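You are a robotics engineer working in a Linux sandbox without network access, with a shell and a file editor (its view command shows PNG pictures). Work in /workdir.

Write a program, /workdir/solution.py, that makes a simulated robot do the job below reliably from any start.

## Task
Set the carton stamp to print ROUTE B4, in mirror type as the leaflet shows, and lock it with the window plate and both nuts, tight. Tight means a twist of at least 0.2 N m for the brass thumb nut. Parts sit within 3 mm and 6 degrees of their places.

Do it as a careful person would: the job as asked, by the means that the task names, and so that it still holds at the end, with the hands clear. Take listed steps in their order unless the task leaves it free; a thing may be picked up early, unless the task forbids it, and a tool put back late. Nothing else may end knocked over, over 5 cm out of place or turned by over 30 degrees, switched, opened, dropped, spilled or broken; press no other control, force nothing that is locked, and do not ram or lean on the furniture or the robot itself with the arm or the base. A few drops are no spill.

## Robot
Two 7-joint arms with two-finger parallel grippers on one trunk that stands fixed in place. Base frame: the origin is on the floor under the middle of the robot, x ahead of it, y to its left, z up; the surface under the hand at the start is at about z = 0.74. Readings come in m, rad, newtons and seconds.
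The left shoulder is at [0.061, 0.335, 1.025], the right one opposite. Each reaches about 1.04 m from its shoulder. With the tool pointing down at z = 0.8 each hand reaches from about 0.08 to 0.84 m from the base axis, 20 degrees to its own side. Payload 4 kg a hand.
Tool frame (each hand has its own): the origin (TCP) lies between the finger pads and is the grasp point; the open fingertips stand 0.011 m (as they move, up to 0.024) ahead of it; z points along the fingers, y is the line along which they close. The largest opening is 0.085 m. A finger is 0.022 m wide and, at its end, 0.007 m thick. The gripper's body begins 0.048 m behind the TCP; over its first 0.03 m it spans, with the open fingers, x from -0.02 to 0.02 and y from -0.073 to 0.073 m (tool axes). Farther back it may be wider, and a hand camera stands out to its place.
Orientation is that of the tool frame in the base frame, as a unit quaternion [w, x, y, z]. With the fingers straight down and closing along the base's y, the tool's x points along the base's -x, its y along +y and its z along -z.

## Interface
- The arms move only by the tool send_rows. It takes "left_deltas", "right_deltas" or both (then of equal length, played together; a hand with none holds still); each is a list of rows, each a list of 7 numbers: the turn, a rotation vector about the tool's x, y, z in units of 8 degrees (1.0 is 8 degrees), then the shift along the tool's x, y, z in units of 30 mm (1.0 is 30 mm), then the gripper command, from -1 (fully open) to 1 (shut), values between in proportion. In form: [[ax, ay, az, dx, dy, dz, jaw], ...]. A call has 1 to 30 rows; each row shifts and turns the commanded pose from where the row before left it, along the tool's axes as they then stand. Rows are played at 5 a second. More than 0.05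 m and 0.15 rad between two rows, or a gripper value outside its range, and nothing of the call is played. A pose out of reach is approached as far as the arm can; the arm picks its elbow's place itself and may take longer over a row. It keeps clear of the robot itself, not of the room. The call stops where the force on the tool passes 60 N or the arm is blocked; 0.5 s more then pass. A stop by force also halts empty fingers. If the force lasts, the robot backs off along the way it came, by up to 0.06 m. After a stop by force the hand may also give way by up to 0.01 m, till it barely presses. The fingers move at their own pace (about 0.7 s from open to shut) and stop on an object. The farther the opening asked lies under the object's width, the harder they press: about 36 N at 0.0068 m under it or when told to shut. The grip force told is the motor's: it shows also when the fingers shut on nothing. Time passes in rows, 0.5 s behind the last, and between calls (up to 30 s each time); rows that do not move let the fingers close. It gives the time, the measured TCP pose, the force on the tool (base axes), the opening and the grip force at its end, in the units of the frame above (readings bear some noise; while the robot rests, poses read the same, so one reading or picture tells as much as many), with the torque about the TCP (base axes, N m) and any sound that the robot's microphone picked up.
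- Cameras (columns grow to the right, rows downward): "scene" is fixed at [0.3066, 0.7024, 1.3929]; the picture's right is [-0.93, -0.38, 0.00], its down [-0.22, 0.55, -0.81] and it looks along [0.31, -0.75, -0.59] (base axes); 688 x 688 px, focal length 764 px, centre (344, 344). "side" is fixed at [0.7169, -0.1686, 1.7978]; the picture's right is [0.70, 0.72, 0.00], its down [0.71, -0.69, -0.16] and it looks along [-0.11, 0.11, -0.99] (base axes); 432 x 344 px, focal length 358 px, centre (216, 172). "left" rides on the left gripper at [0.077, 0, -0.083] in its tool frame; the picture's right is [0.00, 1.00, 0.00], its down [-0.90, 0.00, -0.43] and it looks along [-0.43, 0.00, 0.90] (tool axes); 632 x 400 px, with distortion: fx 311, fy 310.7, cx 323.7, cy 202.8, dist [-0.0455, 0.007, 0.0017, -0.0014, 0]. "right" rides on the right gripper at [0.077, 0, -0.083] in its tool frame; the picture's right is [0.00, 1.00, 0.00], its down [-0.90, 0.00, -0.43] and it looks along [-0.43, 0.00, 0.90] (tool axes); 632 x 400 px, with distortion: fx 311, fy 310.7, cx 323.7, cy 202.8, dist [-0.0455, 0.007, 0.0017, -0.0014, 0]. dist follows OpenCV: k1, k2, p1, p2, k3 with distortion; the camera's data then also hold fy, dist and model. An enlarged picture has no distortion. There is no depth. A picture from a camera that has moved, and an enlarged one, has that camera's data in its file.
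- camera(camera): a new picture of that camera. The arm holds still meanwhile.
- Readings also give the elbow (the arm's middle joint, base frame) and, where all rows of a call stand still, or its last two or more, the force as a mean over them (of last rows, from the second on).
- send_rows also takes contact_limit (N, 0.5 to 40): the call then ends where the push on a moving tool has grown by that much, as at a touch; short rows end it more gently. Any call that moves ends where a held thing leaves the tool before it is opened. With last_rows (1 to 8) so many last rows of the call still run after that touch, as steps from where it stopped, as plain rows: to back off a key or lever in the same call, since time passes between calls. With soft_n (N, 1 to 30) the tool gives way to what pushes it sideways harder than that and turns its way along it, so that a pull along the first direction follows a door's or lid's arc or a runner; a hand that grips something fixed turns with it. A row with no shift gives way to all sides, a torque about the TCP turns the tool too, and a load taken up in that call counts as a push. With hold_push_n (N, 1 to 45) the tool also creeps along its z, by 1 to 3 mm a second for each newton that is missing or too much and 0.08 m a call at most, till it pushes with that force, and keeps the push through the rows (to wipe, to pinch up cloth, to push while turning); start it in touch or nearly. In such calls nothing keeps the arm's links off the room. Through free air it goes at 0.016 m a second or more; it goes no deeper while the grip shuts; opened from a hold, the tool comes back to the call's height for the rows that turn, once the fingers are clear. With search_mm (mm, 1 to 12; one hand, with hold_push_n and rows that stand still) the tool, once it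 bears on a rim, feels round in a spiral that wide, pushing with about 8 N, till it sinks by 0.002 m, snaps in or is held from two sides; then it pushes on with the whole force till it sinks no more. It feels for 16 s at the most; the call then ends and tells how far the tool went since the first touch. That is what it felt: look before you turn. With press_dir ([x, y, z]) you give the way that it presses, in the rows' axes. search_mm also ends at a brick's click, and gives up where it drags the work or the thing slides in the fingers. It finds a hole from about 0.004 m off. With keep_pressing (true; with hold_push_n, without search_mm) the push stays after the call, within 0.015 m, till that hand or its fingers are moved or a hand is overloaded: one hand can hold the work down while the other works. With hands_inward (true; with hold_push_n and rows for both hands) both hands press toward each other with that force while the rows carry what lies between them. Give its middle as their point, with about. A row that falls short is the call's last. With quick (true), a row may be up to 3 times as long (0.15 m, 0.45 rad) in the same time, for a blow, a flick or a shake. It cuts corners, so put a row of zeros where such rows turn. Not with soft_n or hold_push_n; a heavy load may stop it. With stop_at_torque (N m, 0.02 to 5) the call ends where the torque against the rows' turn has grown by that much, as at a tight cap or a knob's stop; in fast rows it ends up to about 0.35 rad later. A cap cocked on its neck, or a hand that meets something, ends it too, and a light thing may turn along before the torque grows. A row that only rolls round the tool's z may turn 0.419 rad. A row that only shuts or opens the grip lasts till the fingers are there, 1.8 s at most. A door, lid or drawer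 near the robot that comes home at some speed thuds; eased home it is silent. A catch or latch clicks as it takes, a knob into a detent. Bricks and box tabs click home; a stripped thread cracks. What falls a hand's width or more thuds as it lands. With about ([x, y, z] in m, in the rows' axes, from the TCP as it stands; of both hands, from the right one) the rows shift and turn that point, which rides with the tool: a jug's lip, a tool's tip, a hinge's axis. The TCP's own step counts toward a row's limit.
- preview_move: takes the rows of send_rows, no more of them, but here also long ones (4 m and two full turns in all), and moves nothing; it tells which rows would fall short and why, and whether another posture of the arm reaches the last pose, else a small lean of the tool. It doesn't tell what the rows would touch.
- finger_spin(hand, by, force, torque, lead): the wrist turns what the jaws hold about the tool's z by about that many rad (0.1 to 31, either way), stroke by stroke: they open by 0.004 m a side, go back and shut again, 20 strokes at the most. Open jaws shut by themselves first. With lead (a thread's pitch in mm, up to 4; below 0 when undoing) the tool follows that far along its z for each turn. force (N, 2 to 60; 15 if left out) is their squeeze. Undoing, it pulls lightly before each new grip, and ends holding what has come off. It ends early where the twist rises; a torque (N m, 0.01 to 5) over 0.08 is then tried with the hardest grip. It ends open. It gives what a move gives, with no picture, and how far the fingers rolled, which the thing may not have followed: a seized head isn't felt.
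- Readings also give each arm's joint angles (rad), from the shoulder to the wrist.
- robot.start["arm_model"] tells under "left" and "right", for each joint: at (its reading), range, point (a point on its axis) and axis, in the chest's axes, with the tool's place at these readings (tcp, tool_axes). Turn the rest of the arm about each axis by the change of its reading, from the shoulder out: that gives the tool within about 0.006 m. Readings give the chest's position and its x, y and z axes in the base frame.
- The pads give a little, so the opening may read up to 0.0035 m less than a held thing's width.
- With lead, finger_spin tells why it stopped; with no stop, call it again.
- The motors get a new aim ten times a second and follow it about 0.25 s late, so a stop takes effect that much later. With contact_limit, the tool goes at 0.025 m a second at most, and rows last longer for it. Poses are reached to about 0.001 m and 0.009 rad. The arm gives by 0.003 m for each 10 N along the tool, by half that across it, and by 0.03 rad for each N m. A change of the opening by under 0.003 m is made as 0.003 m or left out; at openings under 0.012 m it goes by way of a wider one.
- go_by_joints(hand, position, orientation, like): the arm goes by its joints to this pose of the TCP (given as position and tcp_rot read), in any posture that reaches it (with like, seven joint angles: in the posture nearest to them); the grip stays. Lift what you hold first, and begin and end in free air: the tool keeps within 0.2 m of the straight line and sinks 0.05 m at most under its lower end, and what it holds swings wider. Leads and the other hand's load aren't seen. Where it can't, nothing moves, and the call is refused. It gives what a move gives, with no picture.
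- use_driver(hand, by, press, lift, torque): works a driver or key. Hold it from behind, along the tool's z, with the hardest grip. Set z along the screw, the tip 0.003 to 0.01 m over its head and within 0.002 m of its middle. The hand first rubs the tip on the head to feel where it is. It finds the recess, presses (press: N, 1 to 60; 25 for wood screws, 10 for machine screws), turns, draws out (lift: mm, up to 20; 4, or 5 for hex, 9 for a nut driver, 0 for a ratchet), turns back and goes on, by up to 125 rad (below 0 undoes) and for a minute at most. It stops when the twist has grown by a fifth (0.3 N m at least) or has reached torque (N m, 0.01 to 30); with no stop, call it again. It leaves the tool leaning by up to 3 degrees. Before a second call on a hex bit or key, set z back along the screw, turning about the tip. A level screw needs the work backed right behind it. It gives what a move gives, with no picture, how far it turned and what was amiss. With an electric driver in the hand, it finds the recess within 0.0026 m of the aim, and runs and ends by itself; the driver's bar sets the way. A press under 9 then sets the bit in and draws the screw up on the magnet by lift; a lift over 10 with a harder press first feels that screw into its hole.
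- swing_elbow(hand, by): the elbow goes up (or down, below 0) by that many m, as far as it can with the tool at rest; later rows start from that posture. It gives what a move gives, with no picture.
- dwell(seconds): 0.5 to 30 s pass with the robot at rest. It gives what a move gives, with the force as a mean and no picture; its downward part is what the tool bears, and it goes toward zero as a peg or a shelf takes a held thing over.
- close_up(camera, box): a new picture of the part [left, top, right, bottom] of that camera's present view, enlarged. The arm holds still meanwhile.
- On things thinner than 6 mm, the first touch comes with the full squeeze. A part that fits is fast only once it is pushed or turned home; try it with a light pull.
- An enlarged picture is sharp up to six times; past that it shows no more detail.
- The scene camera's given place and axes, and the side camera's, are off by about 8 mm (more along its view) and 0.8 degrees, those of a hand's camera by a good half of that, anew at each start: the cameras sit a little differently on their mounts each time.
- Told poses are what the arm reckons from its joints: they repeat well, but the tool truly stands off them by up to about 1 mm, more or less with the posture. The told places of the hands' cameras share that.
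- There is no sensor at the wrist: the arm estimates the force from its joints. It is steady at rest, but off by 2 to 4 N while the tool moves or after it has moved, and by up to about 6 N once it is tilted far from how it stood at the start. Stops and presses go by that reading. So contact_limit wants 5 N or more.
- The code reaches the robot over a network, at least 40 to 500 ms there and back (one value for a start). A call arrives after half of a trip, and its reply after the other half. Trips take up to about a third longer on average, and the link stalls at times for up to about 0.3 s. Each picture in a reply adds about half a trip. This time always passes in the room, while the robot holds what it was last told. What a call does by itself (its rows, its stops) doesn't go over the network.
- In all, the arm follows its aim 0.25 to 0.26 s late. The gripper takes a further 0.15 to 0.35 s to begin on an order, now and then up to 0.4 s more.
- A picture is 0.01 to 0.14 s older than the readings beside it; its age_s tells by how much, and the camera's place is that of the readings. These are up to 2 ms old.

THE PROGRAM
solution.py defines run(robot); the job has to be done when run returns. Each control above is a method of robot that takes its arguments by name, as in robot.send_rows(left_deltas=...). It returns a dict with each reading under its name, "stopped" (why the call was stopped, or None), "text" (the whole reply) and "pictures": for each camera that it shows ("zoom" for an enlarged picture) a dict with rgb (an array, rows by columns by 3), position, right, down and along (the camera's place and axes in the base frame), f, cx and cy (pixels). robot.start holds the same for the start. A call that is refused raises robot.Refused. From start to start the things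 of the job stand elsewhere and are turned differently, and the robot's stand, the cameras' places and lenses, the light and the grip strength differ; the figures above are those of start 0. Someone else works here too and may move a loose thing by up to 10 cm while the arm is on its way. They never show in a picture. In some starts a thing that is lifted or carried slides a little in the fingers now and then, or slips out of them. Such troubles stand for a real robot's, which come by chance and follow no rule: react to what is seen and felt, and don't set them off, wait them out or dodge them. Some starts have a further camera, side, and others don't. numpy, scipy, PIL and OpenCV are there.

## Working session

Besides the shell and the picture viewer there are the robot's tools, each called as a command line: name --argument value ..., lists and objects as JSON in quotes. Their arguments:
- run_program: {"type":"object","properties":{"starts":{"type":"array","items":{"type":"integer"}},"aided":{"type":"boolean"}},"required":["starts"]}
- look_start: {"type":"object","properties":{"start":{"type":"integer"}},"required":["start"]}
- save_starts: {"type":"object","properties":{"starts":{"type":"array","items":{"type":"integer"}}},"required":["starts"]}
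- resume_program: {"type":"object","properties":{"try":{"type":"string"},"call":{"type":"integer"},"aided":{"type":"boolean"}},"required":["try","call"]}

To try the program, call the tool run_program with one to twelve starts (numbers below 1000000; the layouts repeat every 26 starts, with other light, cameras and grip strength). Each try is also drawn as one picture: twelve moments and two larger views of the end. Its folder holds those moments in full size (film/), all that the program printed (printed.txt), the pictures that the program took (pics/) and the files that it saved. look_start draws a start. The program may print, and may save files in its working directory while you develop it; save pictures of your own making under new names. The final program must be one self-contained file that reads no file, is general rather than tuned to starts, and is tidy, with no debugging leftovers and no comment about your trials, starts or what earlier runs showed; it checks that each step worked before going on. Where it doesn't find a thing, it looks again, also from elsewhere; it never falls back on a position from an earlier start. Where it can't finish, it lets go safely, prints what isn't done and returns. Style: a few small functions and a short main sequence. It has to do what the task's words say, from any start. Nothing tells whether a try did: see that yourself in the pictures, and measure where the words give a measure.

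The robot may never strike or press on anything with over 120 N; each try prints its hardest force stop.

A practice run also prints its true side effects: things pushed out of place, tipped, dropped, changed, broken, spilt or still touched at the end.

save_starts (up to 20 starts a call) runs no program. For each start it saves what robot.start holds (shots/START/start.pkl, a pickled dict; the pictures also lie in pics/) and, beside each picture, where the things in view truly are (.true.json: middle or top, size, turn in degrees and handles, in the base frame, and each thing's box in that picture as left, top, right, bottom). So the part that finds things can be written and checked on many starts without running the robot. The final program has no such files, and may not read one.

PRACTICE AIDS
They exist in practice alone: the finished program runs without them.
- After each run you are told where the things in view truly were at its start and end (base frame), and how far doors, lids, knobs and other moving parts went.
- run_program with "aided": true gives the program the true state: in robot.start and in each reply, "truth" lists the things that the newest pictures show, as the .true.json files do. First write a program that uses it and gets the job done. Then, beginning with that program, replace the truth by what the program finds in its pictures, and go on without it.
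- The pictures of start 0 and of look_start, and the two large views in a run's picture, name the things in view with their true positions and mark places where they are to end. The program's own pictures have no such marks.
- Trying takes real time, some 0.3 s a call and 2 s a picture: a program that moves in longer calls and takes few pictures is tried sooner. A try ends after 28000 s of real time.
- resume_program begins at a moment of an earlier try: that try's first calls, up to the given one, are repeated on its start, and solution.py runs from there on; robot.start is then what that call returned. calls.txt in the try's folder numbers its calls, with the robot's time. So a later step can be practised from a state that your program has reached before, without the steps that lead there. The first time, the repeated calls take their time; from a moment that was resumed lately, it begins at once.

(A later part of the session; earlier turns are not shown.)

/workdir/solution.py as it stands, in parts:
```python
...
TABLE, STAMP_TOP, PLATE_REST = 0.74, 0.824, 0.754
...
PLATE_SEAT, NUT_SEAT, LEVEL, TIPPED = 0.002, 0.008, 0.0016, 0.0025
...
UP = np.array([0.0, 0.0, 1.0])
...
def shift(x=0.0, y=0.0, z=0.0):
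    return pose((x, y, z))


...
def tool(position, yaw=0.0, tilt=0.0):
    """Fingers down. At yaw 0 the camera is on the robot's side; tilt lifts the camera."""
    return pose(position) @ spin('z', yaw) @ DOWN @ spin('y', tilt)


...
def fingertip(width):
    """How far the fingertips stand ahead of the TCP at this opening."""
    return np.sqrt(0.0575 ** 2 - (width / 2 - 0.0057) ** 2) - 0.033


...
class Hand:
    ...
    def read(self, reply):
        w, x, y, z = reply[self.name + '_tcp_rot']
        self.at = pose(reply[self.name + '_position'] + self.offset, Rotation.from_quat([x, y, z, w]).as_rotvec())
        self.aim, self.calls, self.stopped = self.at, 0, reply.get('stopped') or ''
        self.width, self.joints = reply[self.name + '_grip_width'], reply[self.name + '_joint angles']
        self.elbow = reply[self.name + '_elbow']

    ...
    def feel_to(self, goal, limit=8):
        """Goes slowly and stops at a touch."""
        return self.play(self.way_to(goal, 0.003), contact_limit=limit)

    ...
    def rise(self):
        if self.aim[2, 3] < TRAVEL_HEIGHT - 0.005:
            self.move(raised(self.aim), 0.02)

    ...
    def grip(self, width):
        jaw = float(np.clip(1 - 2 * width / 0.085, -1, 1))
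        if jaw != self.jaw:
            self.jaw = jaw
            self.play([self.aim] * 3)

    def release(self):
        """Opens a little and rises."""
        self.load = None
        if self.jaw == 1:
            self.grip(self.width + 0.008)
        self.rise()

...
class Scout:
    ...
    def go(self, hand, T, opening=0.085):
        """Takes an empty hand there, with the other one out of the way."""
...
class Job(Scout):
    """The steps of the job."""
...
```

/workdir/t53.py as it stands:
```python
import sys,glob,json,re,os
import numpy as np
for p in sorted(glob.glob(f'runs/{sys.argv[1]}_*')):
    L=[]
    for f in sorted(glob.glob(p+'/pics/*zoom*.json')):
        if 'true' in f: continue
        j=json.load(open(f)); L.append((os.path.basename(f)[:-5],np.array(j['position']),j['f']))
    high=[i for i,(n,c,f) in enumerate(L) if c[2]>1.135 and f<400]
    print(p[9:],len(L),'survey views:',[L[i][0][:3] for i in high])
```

run_program --starts '[8008,8009,8010,8011,8012,8013,8014,8015,8016,8017,8018,8019]' --aided false

```text
start 8008: the program ran to its end; ended at 1139 s after 374 calls; force stops 0; side effects: none; picture: runs/049_start8008/film.png
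truly, at the start (base frame, m): letter r block middle [0.758, 0.256, 0.758], turned 66.0 degrees; letter o block middle [0.566, -0.082, 0.758], turned -172.0 degrees; letter u block middle [0.575, -0.205, 0.758], turned -36.0 degrees; letter t block middle [0.505, 0.314, 0.758], turned 169.0 degrees; letter e block middle [0.798, -0.314, 0.758], turned 180.0 degrees; letter b block middle [0.571, 0.134, 0.758], turned 108.0 degrees; figure four block middle [0.546, -0.016, 0.758], turned -115.0 degrees; window plate middle [0.795, -0.03, 0.757], turned -90.0 degrees; brass thumb nut middle [0.496, 0.163, 0.746], turned -94.0 degrees; brass thumb nut middle [0.499, -0.194, 0.746], turned 141.0 degrees; figure seven block middle [0.635, -0.29, 0.758], turned -95.0 degrees; carton stamp middle [0.665, -0.03, 0.795], turned -90.0 degrees; figure two block middle [0.675, 0.17, 0.758], turned -96.0 degrees
truly, at the end (base frame, m): letter r block middle [0.665, -0.093, 0.832], turned -90.0 degrees; letter o block middle [0.665, -0.072, 0.832], turned -90.0 degrees; letter u block middle [0.665, -0.052, 0.832], turned -90.0 degrees; letter t block middle [0.665, -0.03, 0.832], turned -90.0 degrees; letter e block middle [0.665, -0.009, 0.832], turned -89.0 degrees; letter b block middle [0.664, 0.012, 0.832], turned -90.0 degrees; figure four block middle [0.665, 0.033, 0.832], turned -90.0 degrees; window plate middle [0.665, -0.031, 0.829], turned -90.0 degrees; brass thumb nut middle [0.665, 0.082, 0.838], turned -133.0 degrees; brass thumb nut middle [0.665, -0.142, 0.838], turned 169.0 degrees; black thumb nut middle [0.575, 0.482, 0.746], turned 90.0 degrees; black thumb nut middle [0.575, 0.54, 0.746], turned 90.0 degrees; figure seven block middle [0.635,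 -0.29, 0.758], turned -95.0 degrees; black thumb nut middle [0.633, 0.482, 0.746], turned 90.0 degrees; black thumb nut middle [0.633, 0.54, 0.746], turned 90.0 degrees; arch beam middle [0.697, 0.453, 0.748], turned -90.0 degrees
The stamp is set to ROUTE B4 and locked.

start 8009: the program ran to its end; ended at 1779 s after 614 calls; force stops 0; side effects: none; picture: runs/049_start8009/film.png
truly, at the start (base frame, m): letter r block middle [0.475, 0.241, 0.758], turned -18.0 degrees; letter o block middle [0.447, -0.06, 0.758], turned 121.0 degrees; letter u block middle [0.678, -0.246, 0.758], turned -18.0 degrees; letter t block middle [0.724, 0.359, 0.758], turned -56.0 degrees; letter e block middle [0.719, -0.144, 0.758], turned -32.0 degrees; letter b block middle [0.51, 0.077, 0.758], turned -80.0 degrees; figure four block middle [0.586, -0.249, 0.758], turned 73.0 degrees; window plate middle [0.845, 0.07, 0.757], turned -90.0 degrees; brass thumb nut middle [0.574, 0.011, 0.746], turned -83.0 degrees; brass thumb nut middle [0.628, -0.102, 0.746], turned 81.0 degrees; carton stamp middle [0.715, 0.07, 0.795], turned -90.0 degrees; figure seven block middle [0.685, -0.19, 0.758], turned -95.0 degrees; figure two block middle [0.725, 0.27, 0.758], turned -96.0 degrees
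truly, at the end (base frame, m): letter r block middle [0.714, 0.008, 0.832], turned -91.0 degrees; letter o block middle [0.714, 0.029, 0.832], turned -90.0 degrees; letter u block middle [0.715, 0.049, 0.832], turned -90.0 degrees; letter t block middle [0.715, 0.07, 0.832], turned -90.0 degrees; letter e block middle [0.715, 0.092, 0.832], turned -90.0 degrees; letter b block middle [0.715, 0.112, 0.832], turned -90.0 degrees; figure four block middle [0.715, 0.133, 0.832], turned -90.0 degrees; window plate middle [0.714, 0.07, 0.829], turned -90.0 degrees; brass thumb nut middle [0.715, 0.183, 0.838], turned -127.0 degrees; brass thumb nut middle [0.715, -0.041, 0.838], turned 101.0 degrees; black thumb nut middle [0.625, 0.582, 0.746], turned 90.0 degrees; figure two block middle [0.725, 0.27, 0.758], turned -96.0 degrees; black thumb nut middle [0.625, 0.64, 0.746], turned 90.0 degrees; black thumb nut middle [0.683, 0.582, 0.746], turned 90.0 degrees; figure seven block middle [0.685, -0.19, 0.758], turned -95.0 degrees; black thumb nut middle [0.683, 0.64, 0.746], turned 90.0 degrees
The stamp is set to ROUTE B4 and locked.

start 8010: the program ran to its end; ended at 1318 s after 383 calls; force stops 0; side effects: none; picture: runs/049_start8010/film.png
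truly, at the start (base frame, m): letter r block middle [0.779, 0.323, 0.758], turned 157.0 degrees; letter o block middle [0.775, -0.179, 0.758], turned 78.0 degrees; letter u block middle [0.533, 0.05, 0.758], turned 156.0 degrees; letter t block middle [0.45, 0.063, 0.758], turned 97.0 degrees; letter e block middle [0.587, 0.074, 0.758], turned -14.0 degrees; letter b block middle [0.715, 0.339, 0.758], turned -127.0 degrees; figure four block middle [0.744, 0.106, 0.758], turned -14.0 degrees; window plate middle [0.795, 0.07, 0.757], turned -90.0 degrees; brass thumb nut middle [0.735, 0.228, 0.746], turned -80.0 degrees; brass thumb nut middle [0.72, -0.19, 0.746], turned 39.0 degrees; carton stamp middle [0.665, 0.07, 0.795], turned -90.0 degrees; figure seven block middle [0.635, -0.19, 0.758], turned -95.0 degrees
truly, at the end (base frame, m): letter r block middle [0.664, 0.006, 0.832], turned -91.0 degrees; letter o block middle [0.665, 0.027, 0.832], turned -90.0 degrees; letter u block middle [0.665, 0.049, 0.832], turned -90.0 degrees; letter t block middle [0.665, 0.07, 0.832], turned -90.0 degrees; letter e block middle [0.665, 0.09, 0.832], turned -90.0 degrees; letter b block middle [0.665, 0.111, 0.832], turned -91.0 degrees; figure four block middle [0.665, 0.133, 0.832], turned -90.0 degrees; window plate middle [0.664, 0.069, 0.829], turned -90.0 degrees; brass thumb nut middle [0.666, 0.182, 0.838], turned -32.0 degrees; brass thumb nut middle [0.664, -0.042, 0.838], turned -38.0 degrees; black thumb nut middle [0.575, 0.582, 0.746], turned 90.0 degrees; figure two block middle [0.675, 0.27, 0.758], turned -96.0 degrees; figure seven block middle [0.635, -0.19, 0.758], turned -95.0 degrees; black thumb nut middle [0.633, 0.582, 0.746], turned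 90.0 degrees; black thumb nut middle [0.575, 0.64, 0.746], turned 90.0 degrees; arch beam middle [0.697, 0.553, 0.748], turned -90.0 degrees
The stamp is set to ROUTE B4 and locked.

start 8011: the program ran to its end; ended at 1216 s after 398 calls; force stops 0; side effects: none; picture: runs/049_start8011/film.png
truly, at the start (base frame, m): letter r block middle [0.498, 0.229, 0.758], turned -32.0 degrees; letter o block middle [0.745, -0.269, 0.758], turned -3.0 degrees; letter u block middle [0.549, -0.273, 0.758], turned 38.0 degrees; letter t block middle [0.59, -0.059, 0.758], turned 2.0 degrees; letter e block middle [0.555, 0.052, 0.758], turned -144.0 degrees; letter b block middle [0.844, -0.064, 0.758], turned -6.0 degrees; figure four block middle [0.529, -0.045, 0.758], turned 92.0 degrees; window plate middle [0.795, -0.08, 0.757], turned -90.0 degrees; brass thumb nut middle [0.623, 0.133, 0.746], turned 64.0 degrees; brass thumb nut middle [0.426, -0.339, 0.746], turned -155.0 degrees; carton stamp middle [0.665, -0.08, 0.795], turned -90.0 degrees; figure seven block middle [0.635, -0.34, 0.758], turned -95.0 degrees
truly, at the end (base frame, m): letter r block middle [0.664, -0.143, 0.832], turned -90.0 degrees; letter o block middle [0.665, -0.122, 0.832], turned -90.0 degrees; letter u block middle [0.664, -0.101, 0.832], turned -90.0 degrees; letter t block middle [0.664, -0.08, 0.832], turned -90.0 degrees; letter e block middle [0.665, -0.059, 0.832], turned -90.0 degrees; letter b block middle [0.664, -0.038, 0.832], turned -90.0 degrees; figure four block middle [0.664, -0.017, 0.832], turned -90.0 degrees; window plate middle [0.664, -0.08, 0.829], turned -90.0 degrees; brass thumb nut middle [0.664, 0.032, 0.838], turned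 30.0 degrees; brass thumb nut middle [0.665, -0.192, 0.838], turned -142.0 degrees; black thumb nut middle [0.575, 0.432, 0.746], turned 90.0 degrees; black thumb nut middle [0.575, 0.49, 0.746], turned 90.0 degrees; figure seven block middle [0.635, -0.34, 0.758], turned -95.0 degrees; black thumb nut middle [0.633, 0.432, 0.746], turned 90.0 degrees; black thumb nut middle [0.633, 0.49, 0.746], turned 90.0 degrees; arch beam middle [0.697, 0.403, 0.748], turned -90.0 degrees
The stamp is set to ROUTE B4 and locked.

start 8012: the program ran to its end; ended at 1334 s after 423 calls; force stops 0; side effects: none; picture: runs/049_start8012/film.png
truly, at the start (base frame, m): letter r block middle [0.525, 0.165, 0.758], turned 27.0 degrees; letter o block middle [0.643, -0.299, 0.758], turned 102.0 degrees; letter u block middle [0.511, -0.135, 0.758], turned -109.0 degrees; letter t block middle [0.737, 0.377, 0.758], turned 115.0 degrees; letter e block middle [0.466, 0.002, 0.758], turned 7.0 degrees; letter b block middle [0.616, 0.148, 0.758], turned -164.0 degrees; figure four block middle [0.693, -0.137, 0.758], turned 31.0 degrees; window plate middle [0.845, 0.07, 0.757], turned -90.0 degrees; brass thumb nut middle [0.64, 0.024, 0.746], turned 112.0 degrees; brass thumb nut middle [0.783, 0.214, 0.746], turned -52.0 degrees; carton stamp middle [0.715, 0.07, 0.795], turned -90.0 degrees; figure seven block middle [0.685, -0.19, 0.758], turned -95.0 degrees; figure two block middle [0.725, 0.27, 0.758], turned -96.0 degrees; letter a block middle [0.805, 0.27, 0.758], turned -88.0 degrees
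truly, at the end (base frame, m): letter r block middle [0.715, 0.008, 0.832], turned -90.0 degrees; letter o block middle [0.715, 0.029, 0.832], turned -90.0 degrees; letter u block middle [0.715, 0.05, 0.832], turned -90.0 degrees; letter t block middle [0.715, 0.071, 0.832], turned -90.0 degrees; letter e block middle [0.715, 0.092, 0.832], turned -90.0 degrees; letter b block middle [0.715, 0.113, 0.832], turned -90.0 degrees; figure four block middle [0.715, 0.134, 0.832], turned -90.0 degrees; window plate middle [0.715, 0.07, 0.829], turned -90.0 degrees; brass thumb nut middle [0.715, -0.042, 0.838], turned 10.0 degrees; brass thumb nut middle [0.715, 0.182, 0.838], turned -157.0 degrees; black thumb nut middle [0.625, 0.582, 0.746], turned 90.0 degrees; figure two block middle [0.725, 0.27, 0.758], turned -96.0 degrees; black thumb nut middle [0.625, 0.64, 0.746], turned 90.0 degrees; black thumb nut middle [0.683, 0.582, 0.746], turned 90.0 degrees; figure seven block middle [0.685, -0.19, 0.758], turned -95.0 degrees; black thumb nut middle [0.683, 0.64, 0.746], turned 90.0 degrees
The stamp is set to ROUTE B4 and locked.

start 8013: the program ran to its end; ended at 1130 s after 367 calls; force stops 0; side effects: none; picture: runs/049_start8013/film.png
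truly, at the start (base frame, m): letter r block middle [0.535, 0.133, 0.758], turned 94.0 degrees; letter o block middle [0.47, 0.053, 0.758], turned 37.0 degrees; letter u block middle [0.542, -0.005, 0.758], turned 76.0 degrees; letter t block middle [0.606, 0.259, 0.758], turned 70.0 degrees; letter e block middle [0.594, -0.074, 0.758], turned -18.0 degrees; letter b block middle [0.533, 0.043, 0.758], turned -104.0 degrees; figure four block middle [0.609, -0.187, 0.758], turned 111.0 degrees; window plate middle [0.795, 0.02, 0.757], turned -90.0 degrees; brass thumb nut middle [0.616, 0.204, 0.746], turned -136.0 degrees; brass thumb nut middle [0.522, -0.161, 0.746], turned 142.0 degrees; figure two block middle [0.675, 0.22, 0.758], turned -96.0 degrees; carton stamp middle [0.665, 0.02, 0.795], turned -90.0 degrees; figure seven block middle [0.635, -0.24, 0.758], turned -95.0 degrees
truly, at the end (base frame, m): letter r block middle [0.664, -0.043, 0.832], turned -91.0 degrees; letter o block middle [0.665, -0.022, 0.832], turned -90.0 degrees; letter u block middle [0.665, -0.001, 0.832], turned -90.0 degrees; letter t block middle [0.665, 0.02, 0.832], turned -90.0 degrees; letter e block middle [0.665, 0.041, 0.832], turned -90.0 degrees; letter b block middle [0.665, 0.062, 0.832], turned -90.0 degrees; figure four block middle [0.665, 0.083, 0.832], turned -90.0 degrees; window plate middle [0.665, 0.019, 0.829], turned -90.0 degrees; brass thumb nut middle [0.665, 0.132, 0.838], turned -171.0 degrees; brass thumb nut middle [0.665, -0.092, 0.838], turned 160.0 degrees; black thumb nut middle [0.575, 0.532, 0.746], turned 90.0 degrees; black thumb nut middle [0.575, 0.59, 0.746], turned 90.0 degrees; figure seven block middle [0.635, -0.24, 0.758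], turned -95.0 degrees; black thumb nut middle [0.633, 0.532, 0.746], turned 90.0 degrees; black thumb nut middle [0.633, 0.59, 0.746], turned 90.0 degrees; figure two block middle [0.675, 0.22, 0.758], turned -96.0 degrees
The stamp is set to ROUTE B4 and locked.

start 8014: the program ran to its end; ended at 1116 s after 385 calls; force stops 0; side effects: none; picture: runs/049_start8014/film.png
truly, at the start (base frame, m): letter r block middle [0.581, 0.221, 0.758], turned 132.0 degrees; letter o block middle [0.607, -0.28, 0.758], turned -7.0 degrees; letter u block middle [0.793, -0.282, 0.758], turned 14.0 degrees; letter t block middle [0.686, 0.179, 0.758], turned 10.0 degrees; letter e block middle [0.503, -0.126, 0.758], turned -103.0 degrees; letter b block middle [0.597, 0.137, 0.758], turned -25.0 degrees; figure four block middle [0.556, -0.128, 0.758], turned -155.0 degrees; window plate middle [0.795, -0.08, 0.757], turned -90.0 degrees; brass thumb nut middle [0.413, 0.0, 0.746], turned 167.0 degrees; brass thumb nut middle [0.554, 0.067, 0.746], turned 126.0 degrees; carton stamp middle [0.665, -0.08, 0.795], turned -90.0 degrees; figure two block middle [0.675, 0.12, 0.758], turned -96.0 degrees; figure seven block middle [0.635, -0.34, 0.758], turned -95.0 degrees
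truly, at the end (base frame, m): letter r block middle [0.664, -0.142, 0.832], turned -90.0 degrees; letter o block middle [0.665, -0.121, 0.832], turned -90.0 degrees; letter u block middle [0.665, -0.1, 0.832], turned -90.0 degrees; letter t block middle [0.665, -0.08, 0.832], turned -91.0 degrees; letter e block middle [0.665, -0.058, 0.832], turned -90.0 degrees; letter b block middle [0.665, -0.037, 0.832], turned -90.0 degrees; figure four block middle [0.665, -0.016, 0.832], turned -90.0 degrees; window plate middle [0.665, -0.079, 0.829], turned -91.0 degrees; brass thumb nut middle [0.666, 0.033, 0.838], turned 119.0 degrees; brass thumb nut middle [0.665, -0.191, 0.838], turned 102.0 degrees; black thumb nut middle [0.575, 0.432, 0.746], turned 90.0 degrees; black thumb nut middle [0.575, 0.49, 0.746], turned 90.0 degrees; figure seven block middle [0.635, -0.34, 0.758], turned -95.0 degrees; black thumb nut middle [0.633, 0.432, 0.746], turned 90.0 degrees; black thumb nut middle [0.633, 0.49, 0.746], turned 90.0 degrees; arch beam middle [0.697, 0.403, 0.748], turned -90.0 degrees
The stamp is set to ROUTE B4 and locked.

start 8015: the program ran to its end; ended at 1152 s after 370 calls; force stops 0; side effects: none; picture: runs/049_start8015/film.png
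truly, at the start (base frame, m): letter r block middle [0.561, 0.288, 0.758], turned 158.0 degrees; letter o block middle [0.743, -0.333, 0.758], turned -68.0 degrees; letter u block middle [0.572, -0.226, 0.758], turned 71.0 degrees; letter t block middle [0.744, 0.247, 0.758], turned 99.0 degrees; letter e block middle [0.566, -0.078, 0.758], turned -120.0 degrees; letter b block middle [0.55, 0.065, 0.758], turned 104.0 degrees; figure four block middle [0.749, -0.243, 0.758], turned 130.0 degrees; window plate middle [0.845, -0.03, 0.757], turned -90.0 degrees; brass thumb nut middle [0.607, 0.068, 0.746], turned -97.0 degrees; brass thumb nut middle [0.548, 0.123, 0.746], turned -36.0 degrees; figure two block middle [0.725, 0.17, 0.758], turned -96.0 degrees; carton stamp middle [0.715, -0.03, 0.795], turned -90.0 degrees; letter a block middle [0.805, 0.17, 0.758], turned -88.0 degrees; black thumb nut middle [0.625, 0.482, 0.746], turned 90.0 degrees; arch post middle [0.82, 0.408, 0.817], turned 90.0 degrees
truly, at the end (base frame, m): letter r block middle [0.714, -0.092, 0.832], turned -91.0 degrees; letter o block middle [0.715, -0.072, 0.832], turned -90.0 degrees; letter u block middle [0.714, -0.05, 0.832], turned -90.0 degrees; letter t block middle [0.715, -0.029, 0.832], turned -90.0 degrees; letter e block middle [0.715, -0.009, 0.832], turned -90.0 degrees; letter b block middle [0.714, 0.012, 0.832], turned -90.0 degrees; figure four block middle [0.714, 0.033, 0.832], turned -90.0 degrees; window plate middle [0.714, -0.03, 0.829], turned -90.0 degrees; brass thumb nut middle [0.715, -0.142, 0.838], turned -110.0 degrees; brass thumb nut middle [0.714, 0.082, 0.838], turned -41.0 degrees; black thumb nut middle [0.625, 0.482, 0.746], turned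 90.0 degrees; black thumb nut middle [0.625, 0.54, 0.746], turned 90.0 degrees; figure seven block middle [0.685, -0.29, 0.758], turned -95.0 degrees; black thumb nut middle [0.683, 0.482, 0.746], turned 90.0 degrees; black thumb nut middle [0.683, 0.54, 0.746], turned 90.0 degrees; arch beam middle [0.747, 0.453, 0.748], turned -90.0 degrees
The stamp is set to ROUTE B4 and locked.

start 8016: the program ran to its end; ended at 1234 s after 370 calls; force stops 0; side effects: none; picture: runs/049_start8016/film.png
truly, at the start (base frame, m): letter r block middle [0.782, 0.313, 0.758], turned -11.0 degrees; letter o block middle [0.542, 0.093, 0.758], turned -65.0 degrees; letter u block middle [0.584, 0.049, 0.758], turned 79.0 degrees; letter t block middle [0.672, 0.342, 0.758], turned 127.0 degrees; letter e block middle [0.72, -0.131, 0.758], turned -154.0 degrees; letter b block middle [0.583, 0.347, 0.758], turned -103.0 degrees; figure four block middle [0.559, -0.128, 0.758], turned -143.0 degrees; window plate middle [0.795, 0.07, 0.757], turned -90.0 degrees; brass thumb nut middle [0.556, 0.16, 0.746], turned -154.0 degrees; brass thumb nut middle [0.422, 0.016, 0.746], turned 65.0 degrees; carton stamp middle [0.665, 0.07, 0.795], turned -90.0 degrees; figure two block middle [0.675, 0.27, 0.758], turned -96.0 degrees; letter a block middle [0.755, 0.27, 0.758], turned -88.0 degrees; figure seven block middle [0.635, -0.19, 0.758], turned -95.0 degrees
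truly, at the end (base frame, m): letter r block middle [0.664, 0.006, 0.832], turned -91.0 degrees; letter o block middle [0.665, 0.028, 0.832], turned -90.0 degrees; letter u block middle [0.665, 0.049, 0.832], turned -90.0 degrees; letter t block middle [0.665, 0.07, 0.832], turned -90.0 degrees; letter e block middle [0.665, 0.091, 0.832], turned -90.0 degrees; letter b block middle [0.665, 0.112, 0.832], turned -90.0 degrees; figure four block middle [0.665, 0.133, 0.832], turned -90.0 degrees; window plate middle [0.665, 0.07, 0.829], turned -91.0 degrees; brass thumb nut middle [0.665, -0.042, 0.838], turned -160.0 degrees; brass thumb nut middle [0.665, 0.182, 0.838], turned 35.0 degrees; black thumb nut middle [0.575, 0.582, 0.746], turned 90.0 degrees; figure two block middle [0.675, 0.27, 0.758], turned -96.0 degrees; figure seven block middle [0.635, -0.19, 0.758], turned -95.0 degrees; black thumb nut middle [0.633, 0.582, 0.746], turned 90.0 degrees; black thumb nut middle [0.575, 0.64, 0.746], turned 90.0 degrees; arch beam middle [0.697, 0.553, 0.748], turned -90.0 degrees
The stamp is set to ROUTE B4 and locked.

start 8017: the program ran to its end; ended at 1505 s after 411 calls; force stops 0; side effects: none; picture: runs/049_start8017/film.png
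truly, at the start (base frame, m): letter r block middle [0.798, 0.211, 0.758], turned -103.0 degrees; letter o block middle [0.591, -0.362, 0.758], turned -168.0 degrees; letter u block middle [0.7, -0.292, 0.758], turned -169.0 degrees; letter t block middle [0.59, 0.202, 0.758], turned 102.0 degrees; letter e block middle [0.492, -0.247, 0.758], turned -91.0 degrees; letter b block middle [0.564, -0.204, 0.758], turned -8.0 degrees; figure four block middle [0.605, -0.155, 0.758], turned 176.0 degrees; window plate middle [0.795, -0.076, 0.757], turned -88.0 degrees; brass thumb nut middle [0.519, 0.006, 0.746], turned 95.0 degrees; brass thumb nut middle [0.492, 0.056, 0.746], turned 71.0 degrees; figure seven block middle [0.635, -0.34, 0.758], turned -95.0 degrees; figure two block middle [0.675, 0.12, 0.758], turned -96.0 degrees; carton stamp middle [0.665, -0.08, 0.795], turned -90.0 degrees; letter a block middle [0.755, 0.12, 0.758], turned -88.0 degrees
truly, at the end (base frame, m): letter r block middle [0.665, -0.143, 0.832], turned -90.0 degrees; letter o block middle [0.665, -0.122, 0.832], turned -91.0 degrees; letter u block middle [0.665, -0.101, 0.832], turned -90.0 degrees; letter t block middle [0.665, -0.079, 0.832], turned -90.0 degrees; letter e block middle [0.665, -0.058, 0.832], turned -90.0 degrees; letter b block middle [0.665, -0.037, 0.832], turned -90.0 degrees; figure four block middle [0.665, -0.016, 0.832], turned -90.0 degrees; window plate middle [0.665, -0.079, 0.829], turned -90.0 degrees; brass thumb nut middle [0.665, -0.191, 0.838], turned 120.0 degrees; brass thumb nut middle [0.666, 0.033, 0.838], turned 35.0 degrees; black thumb nut middle [0.575, 0.432, 0.746], turned 90.0 degrees; black thumb nut middle [0.575, 0.49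, 0.746], turned 90.0 degrees; figure seven block middle [0.635, -0.34, 0.758], turned -95.0 degrees; black thumb nut middle [0.633, 0.432, 0.746], turned 90.0 degrees; black thumb nut middle [0.633, 0.49, 0.746], turned 90.0 degrees; arch beam middle [0.697, 0.403, 0.748], turned -90.0 degrees
The stamp is set to ROUTE B4 and locked.

start 8018: the program ran to its end; ended at 1278 s after 425 calls; force stops 0; side effects: none; picture: runs/049_start8018/film.png
truly, at the start (base frame, m): letter r block middle [0.671, 0.306, 0.758], turned -130.0 degrees; letter o block middle [0.728, -0.082, 0.758], turned -107.0 degrees; letter u block middle [0.573, -0.07, 0.758], turned 106.0 degrees; letter t block middle [0.739, 0.033, 0.758], turned 56.0 degrees; letter e block middle [0.624, -0.364, 0.758], turned -172.0 degrees; letter b block middle [0.533, 0.046, 0.758], turned 163.0 degrees; figure four block middle [0.499, -0.12, 0.758], turned 63.0 degrees; window plate middle [0.795, 0.02, 0.757], turned -90.0 degrees; brass thumb nut middle [0.522, -0.014, 0.746], turned 41.0 degrees; brass thumb nut middle [0.532, 0.152, 0.746], turned 26.0 degrees; figure seven block middle [0.635, -0.24, 0.758], turned -95.0 degrees; carton stamp middle [0.665, 0.02, 0.795], turned -90.0 degrees; figure two block middle [0.675, 0.22, 0.758], turned -96.0 degrees
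truly, at the end (base frame, m): letter r block middle [0.664, -0.043, 0.832], turned -90.0 degrees; letter o block middle [0.664, -0.022, 0.832], turned -90.0 degrees; letter u block middle [0.664, -0.001, 0.832], turned -90.0 degrees; letter t block middle [0.665, 0.02, 0.832], turned -90.0 degrees; letter e block middle [0.664, 0.041, 0.832], turned -90.0 degrees; letter b block middle [0.664, 0.062, 0.832], turned -91.0 degrees; figure four block middle [0.664, 0.083, 0.832], turned -90.0 degrees; window plate middle [0.664, 0.02, 0.829], turned -90.0 degrees; brass thumb nut middle [0.665, -0.092, 0.838], turned 52.0 degrees; brass thumb nut middle [0.664, 0.132, 0.838], turned -15.0 degrees; black thumb nut middle [0.575, 0.532, 0.746], turned 90.0 degrees; black thumb nut middle [0.575, 0.59, 0.746], turned 90.0 degrees; figure seven block middle [0.635, -0.24, 0.758], turned -95.0 degrees; black thumb nut middle [0.633, 0.532, 0.746], turned 90.0 degrees; black thumb nut middle [0.633, 0.59, 0.746], turned 90.0 degrees; figure two block middle [0.675, 0.22, 0.758], turned -96.0 degrees
The stamp is set to ROUTE B4 and locked.

start 8019: the program ran to its end; ended at 1102 s after 358 calls; force stops 0; side effects: none; picture: runs/049_start8019/film.png
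truly, at the start (base frame, m): letter r block middle [0.456, 0.191, 0.758], turned -15.0 degrees; letter o block middle [0.664, -0.092, 0.758], turned -72.0 degrees; letter u block middle [0.439, 0.084, 0.758], turned -19.0 degrees; letter t block middle [0.732, 0.199, 0.758], turned -171.0 degrees; letter e block middle [0.879, -0.168, 0.758], turned 31.0 degrees; letter b block middle [0.676, 0.377, 0.758], turned -131.0 degrees; figure four block middle [0.545, 0.165, 0.758], turned -121.0 degrees; window plate middle [0.8, 0.115, 0.757], turned -90.0 degrees; brass thumb nut middle [0.578, 0.048, 0.746], turned 5.0 degrees; brass thumb nut middle [0.581, 0.275, 0.746], turned -66.0 degrees; figure seven block middle [0.635, -0.14, 0.758], turned -95.0 degrees; carton stamp middle [0.665, 0.12, 0.795], turned -90.0 degrees
truly, at the end (base frame, m): letter r block middle [0.664, 0.057, 0.832], turned -90.0 degrees; letter o block middle [0.664, 0.078, 0.832], turned -90.0 degrees; letter u block middle [0.665, 0.099, 0.832], turned -90.0 degrees; letter t block middle [0.665, 0.12, 0.832], turned -90.0 degrees; letter e block middle [0.665, 0.141, 0.832], turned -90.0 degrees; letter b block middle [0.665, 0.162, 0.832], turned -90.0 degrees; figure four block middle [0.665, 0.183, 0.832], turned -90.0 degrees; window plate middle [0.664, 0.12, 0.829], turned -90.0 degrees; brass thumb nut middle [0.665, 0.008, 0.838], turned -13.0 degrees; brass thumb nut middle [0.665, 0.232, 0.838], turned -126.0 degrees; figure two block middle [0.675, 0.32, 0.758], turned -96.0 degrees; black thumb nut middle [0.575, 0.632, 0.746], turned 90.0 degrees; figure seven block middle [0.635, -0.14, 0.758], turned -95.0 degrees; black thumb nut middle [0.633, 0.632, 0.746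], turned 90.0 degrees; carton stamp middle [0.665, 0.12, 0.795], turned -90.0 degrees; letter a block middle [0.755, 0.32, 0.758], turned -88.0 degrees
The stamp is set to ROUTE B4 and locked.
```

```bash
cd /workdir && md5sum solution.py runs/049_start8008/solution.py && python t52.py 049; python t53.py 049; cat t54.py; cat t52.py
```

```text
e597b34ca8e067661f168f928e3d18ff  solution.py
e597b34ca8e067661f168f928e3d18ff  runs/049_start8008/solution.py
start8008 [62, 50, 61, 33, 27, 61, 61, 74, 18, 14, 14, 16]
start8009 [60, 62, 60, 46, 27, 70, 67, 71, 49, 14, 17, 13, 30]
start8010 [55, 59, 62, 34, 28, 59, 61, 63, 17, 50, 16, 17, 16, 32]
start8011 [59, 61, 62, 31, 28, 68, 62, 72, 19, 17, 16, 14]
start8012 [54, 51, 56, 32, 28, 70, 63, 68, 20, 18, 14, 13]
start8013 [62, 54, 63, 33, 27, 67, 62, 69, 17, 17, 13, 16]
start8014 [56, 62, 56, 31, 28, 66, 68, 68, 18, 17, 16, 16]
start8015 [64, 65, 67, 32, 27, 61, 66, 62, 19, 16, 13, 13]
start8016 [63, 61, 61, 32, 27, 68, 67, 62, 49, 16, 43, 33, 16]
start8017 [60, 60, 59, 34, 27, 60, 65, 75, 42, 44, 68, 58, 40, 43, 54, 57]
start8018 [58, 62, 60, 31, 28, 68, 60, 71, 17, 19, 15, 13, 14]
start8019 [60, 65, 68, 32, 27, 66, 60, 61, 12, 18, 18, 14, 14]
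start8008 61 survey views: ['009', '028', '040', '048', '074', '079']
start8009 127 survey views: ['008', '028', '041', '052', '078', '084', '133', '166', '195', '248', '281', '301', '332', '555', '558', '662', '673', '675']
start8010 63 survey views: ['006', '026', '042', '047', '073', '076']
start8011 69 survey views: ['006', '026', '040', '051', '077', '084']
start8012 73 survey views: ['008', '028', '041', '048', '074', '078', '361', '469', '475', '477']
start8013 62 survey views: ['006', '025', '039', '047', '073', '077']
start8014 75 survey views: ['009', '028', '045', '054', '080', '088']
start8015 60 survey views: ['006', '026', '040', '046', '072', '077']
start8016 63 survey views: ['006', '026', '040', '047', '073', '076']
start8017 67 survey views: ['009', '028', '044', '051', '077', '081']
start8018 70 survey views: ['008', '028', '042', '053', '079', '084']
start8019 62 survey views: ['008', '028', '043', '051', '077', '079']
import sys,glob,os,cv2,numpy as np
tiles=[]
for spec in sys.argv[1:]:
    run,a,b=spec.split(':')
    fs=[f for f in sorted(glob.glob(f'runs/0??_start{run}/pics/*zoom.png')) if int(a)<=int(os.path.basename(f)[:3])<=int(b)]
    for f in fs:
        im=cv2.imread(f); s=min(240/im.shape[1],160/im.shape[0]); im=cv2.resize(im,None,fx=s,fy=s,interpolation=cv2.INTER_AREA)
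        t=np.zeros((160,240,3),np.uint8); t[:im.shape[0],:im.shape[1]]=im
        cv2.putText(t,run+' '+os.path.basename(f)[:3],(3,14),0,0.5,(0,255,255),1); tiles.append(t)
while len(tiles)%7: tiles.append(np.zeros_like(tiles[0]))
cv2.imwrite('m.png',np.vstack([np.hstack(tiles[i:i+7]) for i in range(0,len(tiles),7)])); print(len(tiles))
import sys,glob,re
for p in sorted(glob.glob(f'runs/{sys.argv[1]}_*')):
    rows=[l.split() for l in open(p+'/calls.txt') if re.match(r'\d+ [\d.]+ s',l)]
    t=[float(r[1]) for r in rows]
    d=[round(t[i]-t[i-1]) for i,r in enumerate(rows) if r[3]=='finger_spin']
    print(p[9:],d)
```

View /workdir/runs/049_start8009/film.png

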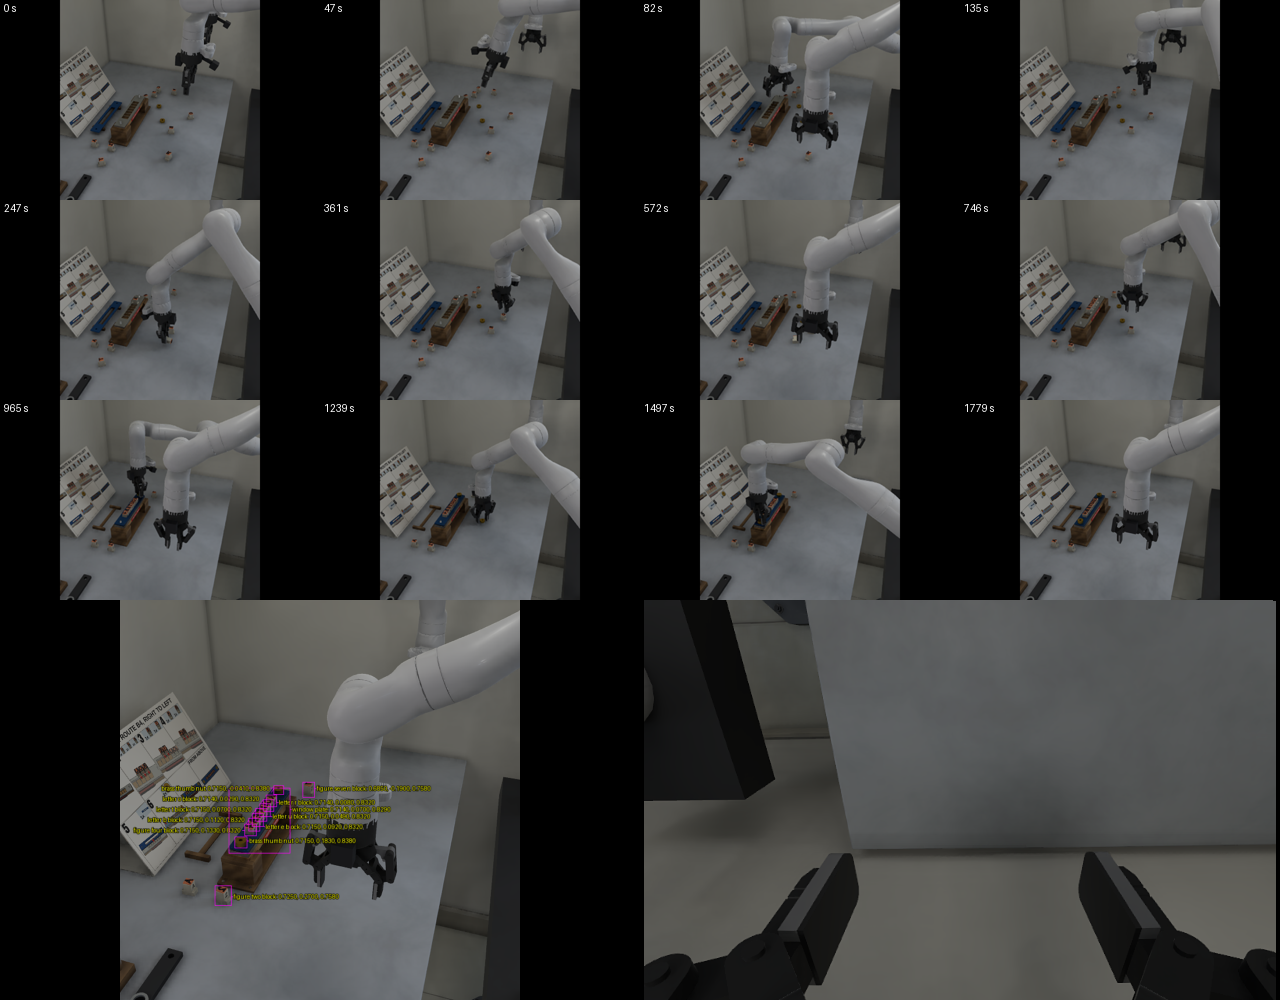

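```bash
cd /workdir && cat >> solution.py <<'EOF'


def run(robot):
    class R:
        Refused = robot.Refused
        def __getattr__(self, n): return getattr(robot, n)
    r = R(); r.start = dict(robot.start)
    r.start['pictures'] = {n: dict(rgb=np.ones((4, 4, 3)), position=np.zeros(3), along=-UP) for n in ('left', 'right')}
    r.start.setdefault('chest position', [0, 0, 1.0247])
    job = Job(r)
    for hand, y, yaw in ((job.hands[1], -0.191, -90), (job.hands[0], 0.033, 90)):
        target = tool((0.6655, y, STAMP_TOP + NUT_SEAT + 0.0045 + fingertip(0.0255)), yaw)
        job.go(hand, shift(z=0.025) @ target, 0.037)
        hand.feel_to(target)
        for torque in (0.2, 0.25):
            reply = robot.finger_spin(hand=hand.name, by=3, lead=1.25, torque=torque, force=60)
            print(hand.name, torque, 'rolled', reply['fingers rolled'], reply['stopped'])
            hand.read(reply); hand.jaw = 1 - 2 * hand.width / 0.085
        hand.rise()
EOF
python t54.py 8009:100:345 8009:540:570 8012:340:400
```

```text
70
```

resume_program --try "049_start8017" --call 411 --aided true

```text
start 8017: the program ran to its end; ended at 1591 s after 22 calls; force stops 0; side effects: none; picture: runs/050_start8017/film.png
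truly, at the start (base frame, m): letter r block middle [0.798, 0.211, 0.758], turned -103.0 degrees; letter o block middle [0.591, -0.362, 0.758], turned -168.0 degrees; letter u block middle [0.7, -0.292, 0.758], turned -169.0 degrees; letter t block middle [0.59, 0.202, 0.758], turned 102.0 degrees; letter e block middle [0.492, -0.247, 0.758], turned -91.0 degrees; letter b block middle [0.564, -0.204, 0.758], turned -8.0 degrees; figure four block middle [0.605, -0.155, 0.758], turned 176.0 degrees; window plate middle [0.795, -0.076, 0.757], turned -88.0 degrees; brass thumb nut middle [0.519, 0.006, 0.746], turned 95.0 degrees; brass thumb nut middle [0.492, 0.056, 0.746], turned 71.0 degrees; figure seven block middle [0.635, -0.34, 0.758], turned -95.0 degrees; figure two block middle [0.675, 0.12, 0.758], turned -96.0 degrees; carton stamp middle [0.665, -0.08, 0.795], turned -90.0 degrees; letter a block middle [0.755, 0.12, 0.758], turned -88.0 degrees
truly, at the end (base frame, m): letter r block middle [0.665, -0.143, 0.832], turned -90.0 degrees; letter o block middle [0.665, -0.122, 0.832], turned -91.0 degrees; letter u block middle [0.665, -0.101, 0.832], turned -90.0 degrees; letter t block middle [0.665, -0.079, 0.832], turned -90.0 degrees; letter e block middle [0.665, -0.058, 0.832], turned -90.0 degrees; letter b block middle [0.665, -0.037, 0.832], turned -90.0 degrees; figure four block middle [0.665, -0.016, 0.832], turned -90.0 degrees; window plate middle [0.665, -0.079, 0.829], turned -90.0 degrees; brass thumb nut middle [0.665, -0.191, 0.838], turned 120.0 degrees; brass thumb nut middle [0.666, 0.033, 0.838], turned 35.0 degrees; carton stamp middle [0.665, -0.079, 0.795], turned -90.0 degrees; figure two block middle [0.675, 0.12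, 0.758], turned -96.0 degrees; letter a block middle [0.755, 0.12, 0.758], turned -88.0 degrees; figure seven block middle [0.635, -0.34, 0.758], turned -95.0 degrees; leaflet middle [0.954, -0.102, 0.873], turned -92.0 degrees; arch post middle [0.77, 0.358, 0.817], turned 90.0 degrees
right 0.2 rolled 0.646 the twist at the wrist rose to the torque asked for
right 0.25 rolled 3.002 None
left 0.2 rolled 0.663 the twist at the wrist rose to the torque asked for
left 0.25 rolled 0.035 the twist at the wrist rose to the torque asked for
```

```bash
cd /workdir && cp tmp/final_d.py solution.py && md5sum solution.py
```

```text
e597b34ca8e067661f168f928e3d18ff  solution.py
```

View /workdir/m.png

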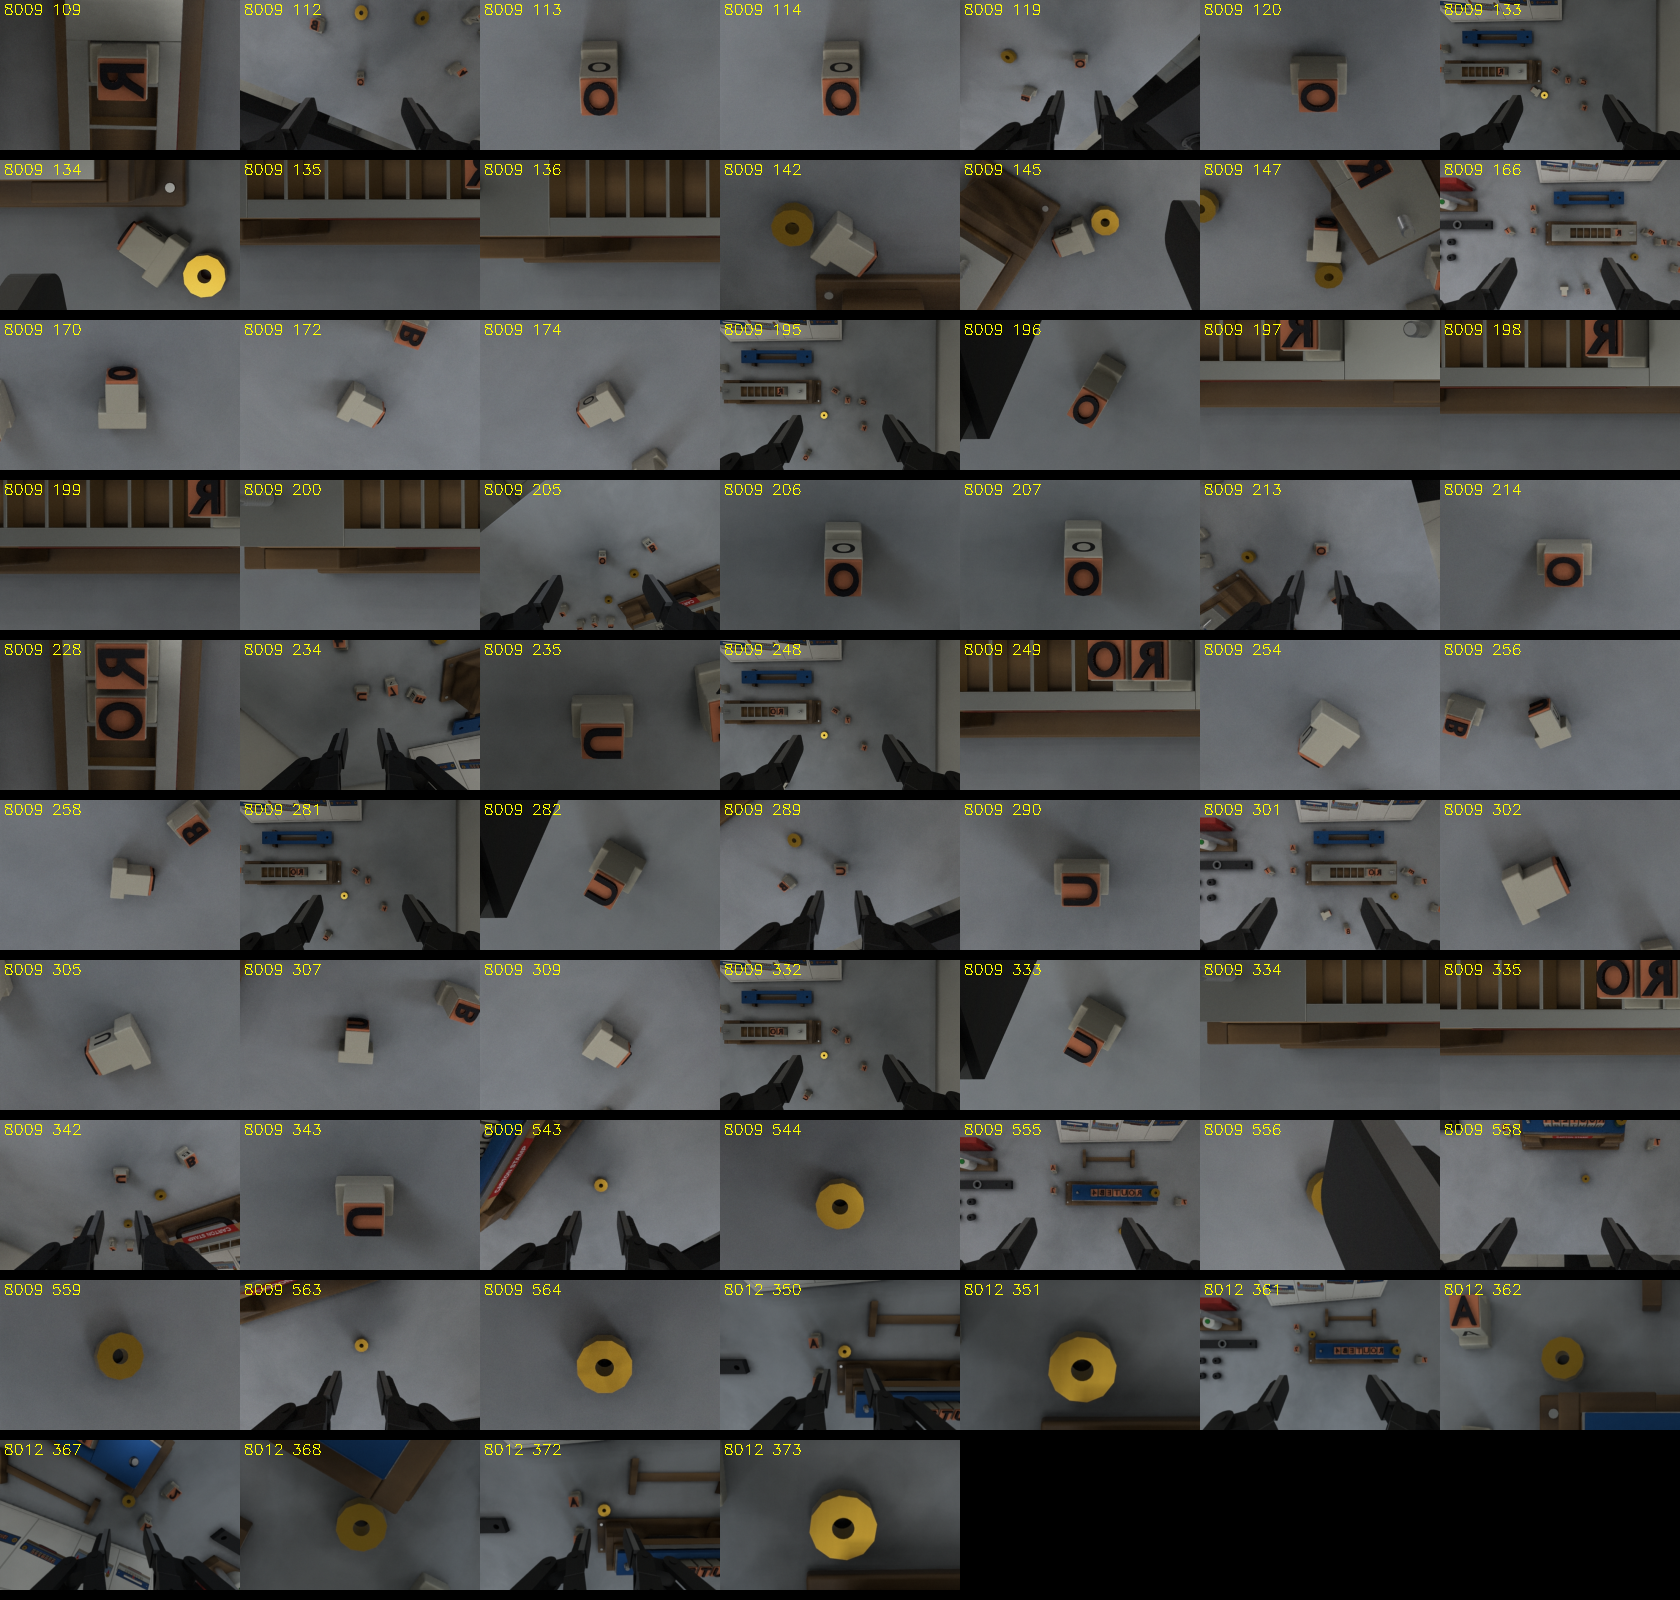

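```bash
cd /workdir && cat >> solution.py <<'EOF'


def run(robot):
    class R:
        Refused = robot.Refused
        def __getattr__(self, n):
            def g(**k):
                self.last = getattr(robot, n)(**k); return self.last
            return g
    r = R(); r.start = dict(robot.start)
    r.start['pictures'] = {n: dict(rgb=np.ones((4, 4, 3)), position=np.zeros(3), along=-UP) for n in ('left', 'right')}
    r.start.setdefault('chest position', [0, 0, 1.0247])
    job = Job(r)
    for hand, y, yaw in ((job.hands[1], -0.191, -90), (job.hands[0], 0.033, 90)):
        target = tool((0.6655, y, STAMP_TOP + NUT_SEAT + 0.0045 + fingertip(0.0255)), yaw)
        job.go(hand, shift(z=0.025) @ target, 0.037)
        hand.feel_to(target)
        hand.grip(0)
        print(hand.name, 'grip', r.last[hand.name + '_grasp_force'], hand.width, 'tz', r.last[hand.name + '_torque'][2])
        for sign in (1, -1):
            out = []
            for i in range(24):
                reply = robot.send_rows(**{hand.name + '_deltas': [[0, 0, sign * 0.25, 0, 0, 0, 1]] + [[0] * 6 + [1]] * 3})
                out.append(reply[hand.name + '_torque'][2])
            print(sign, *out)
        hand.read(reply)
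        hand.release()
EOF
```

```text
(no output)
```

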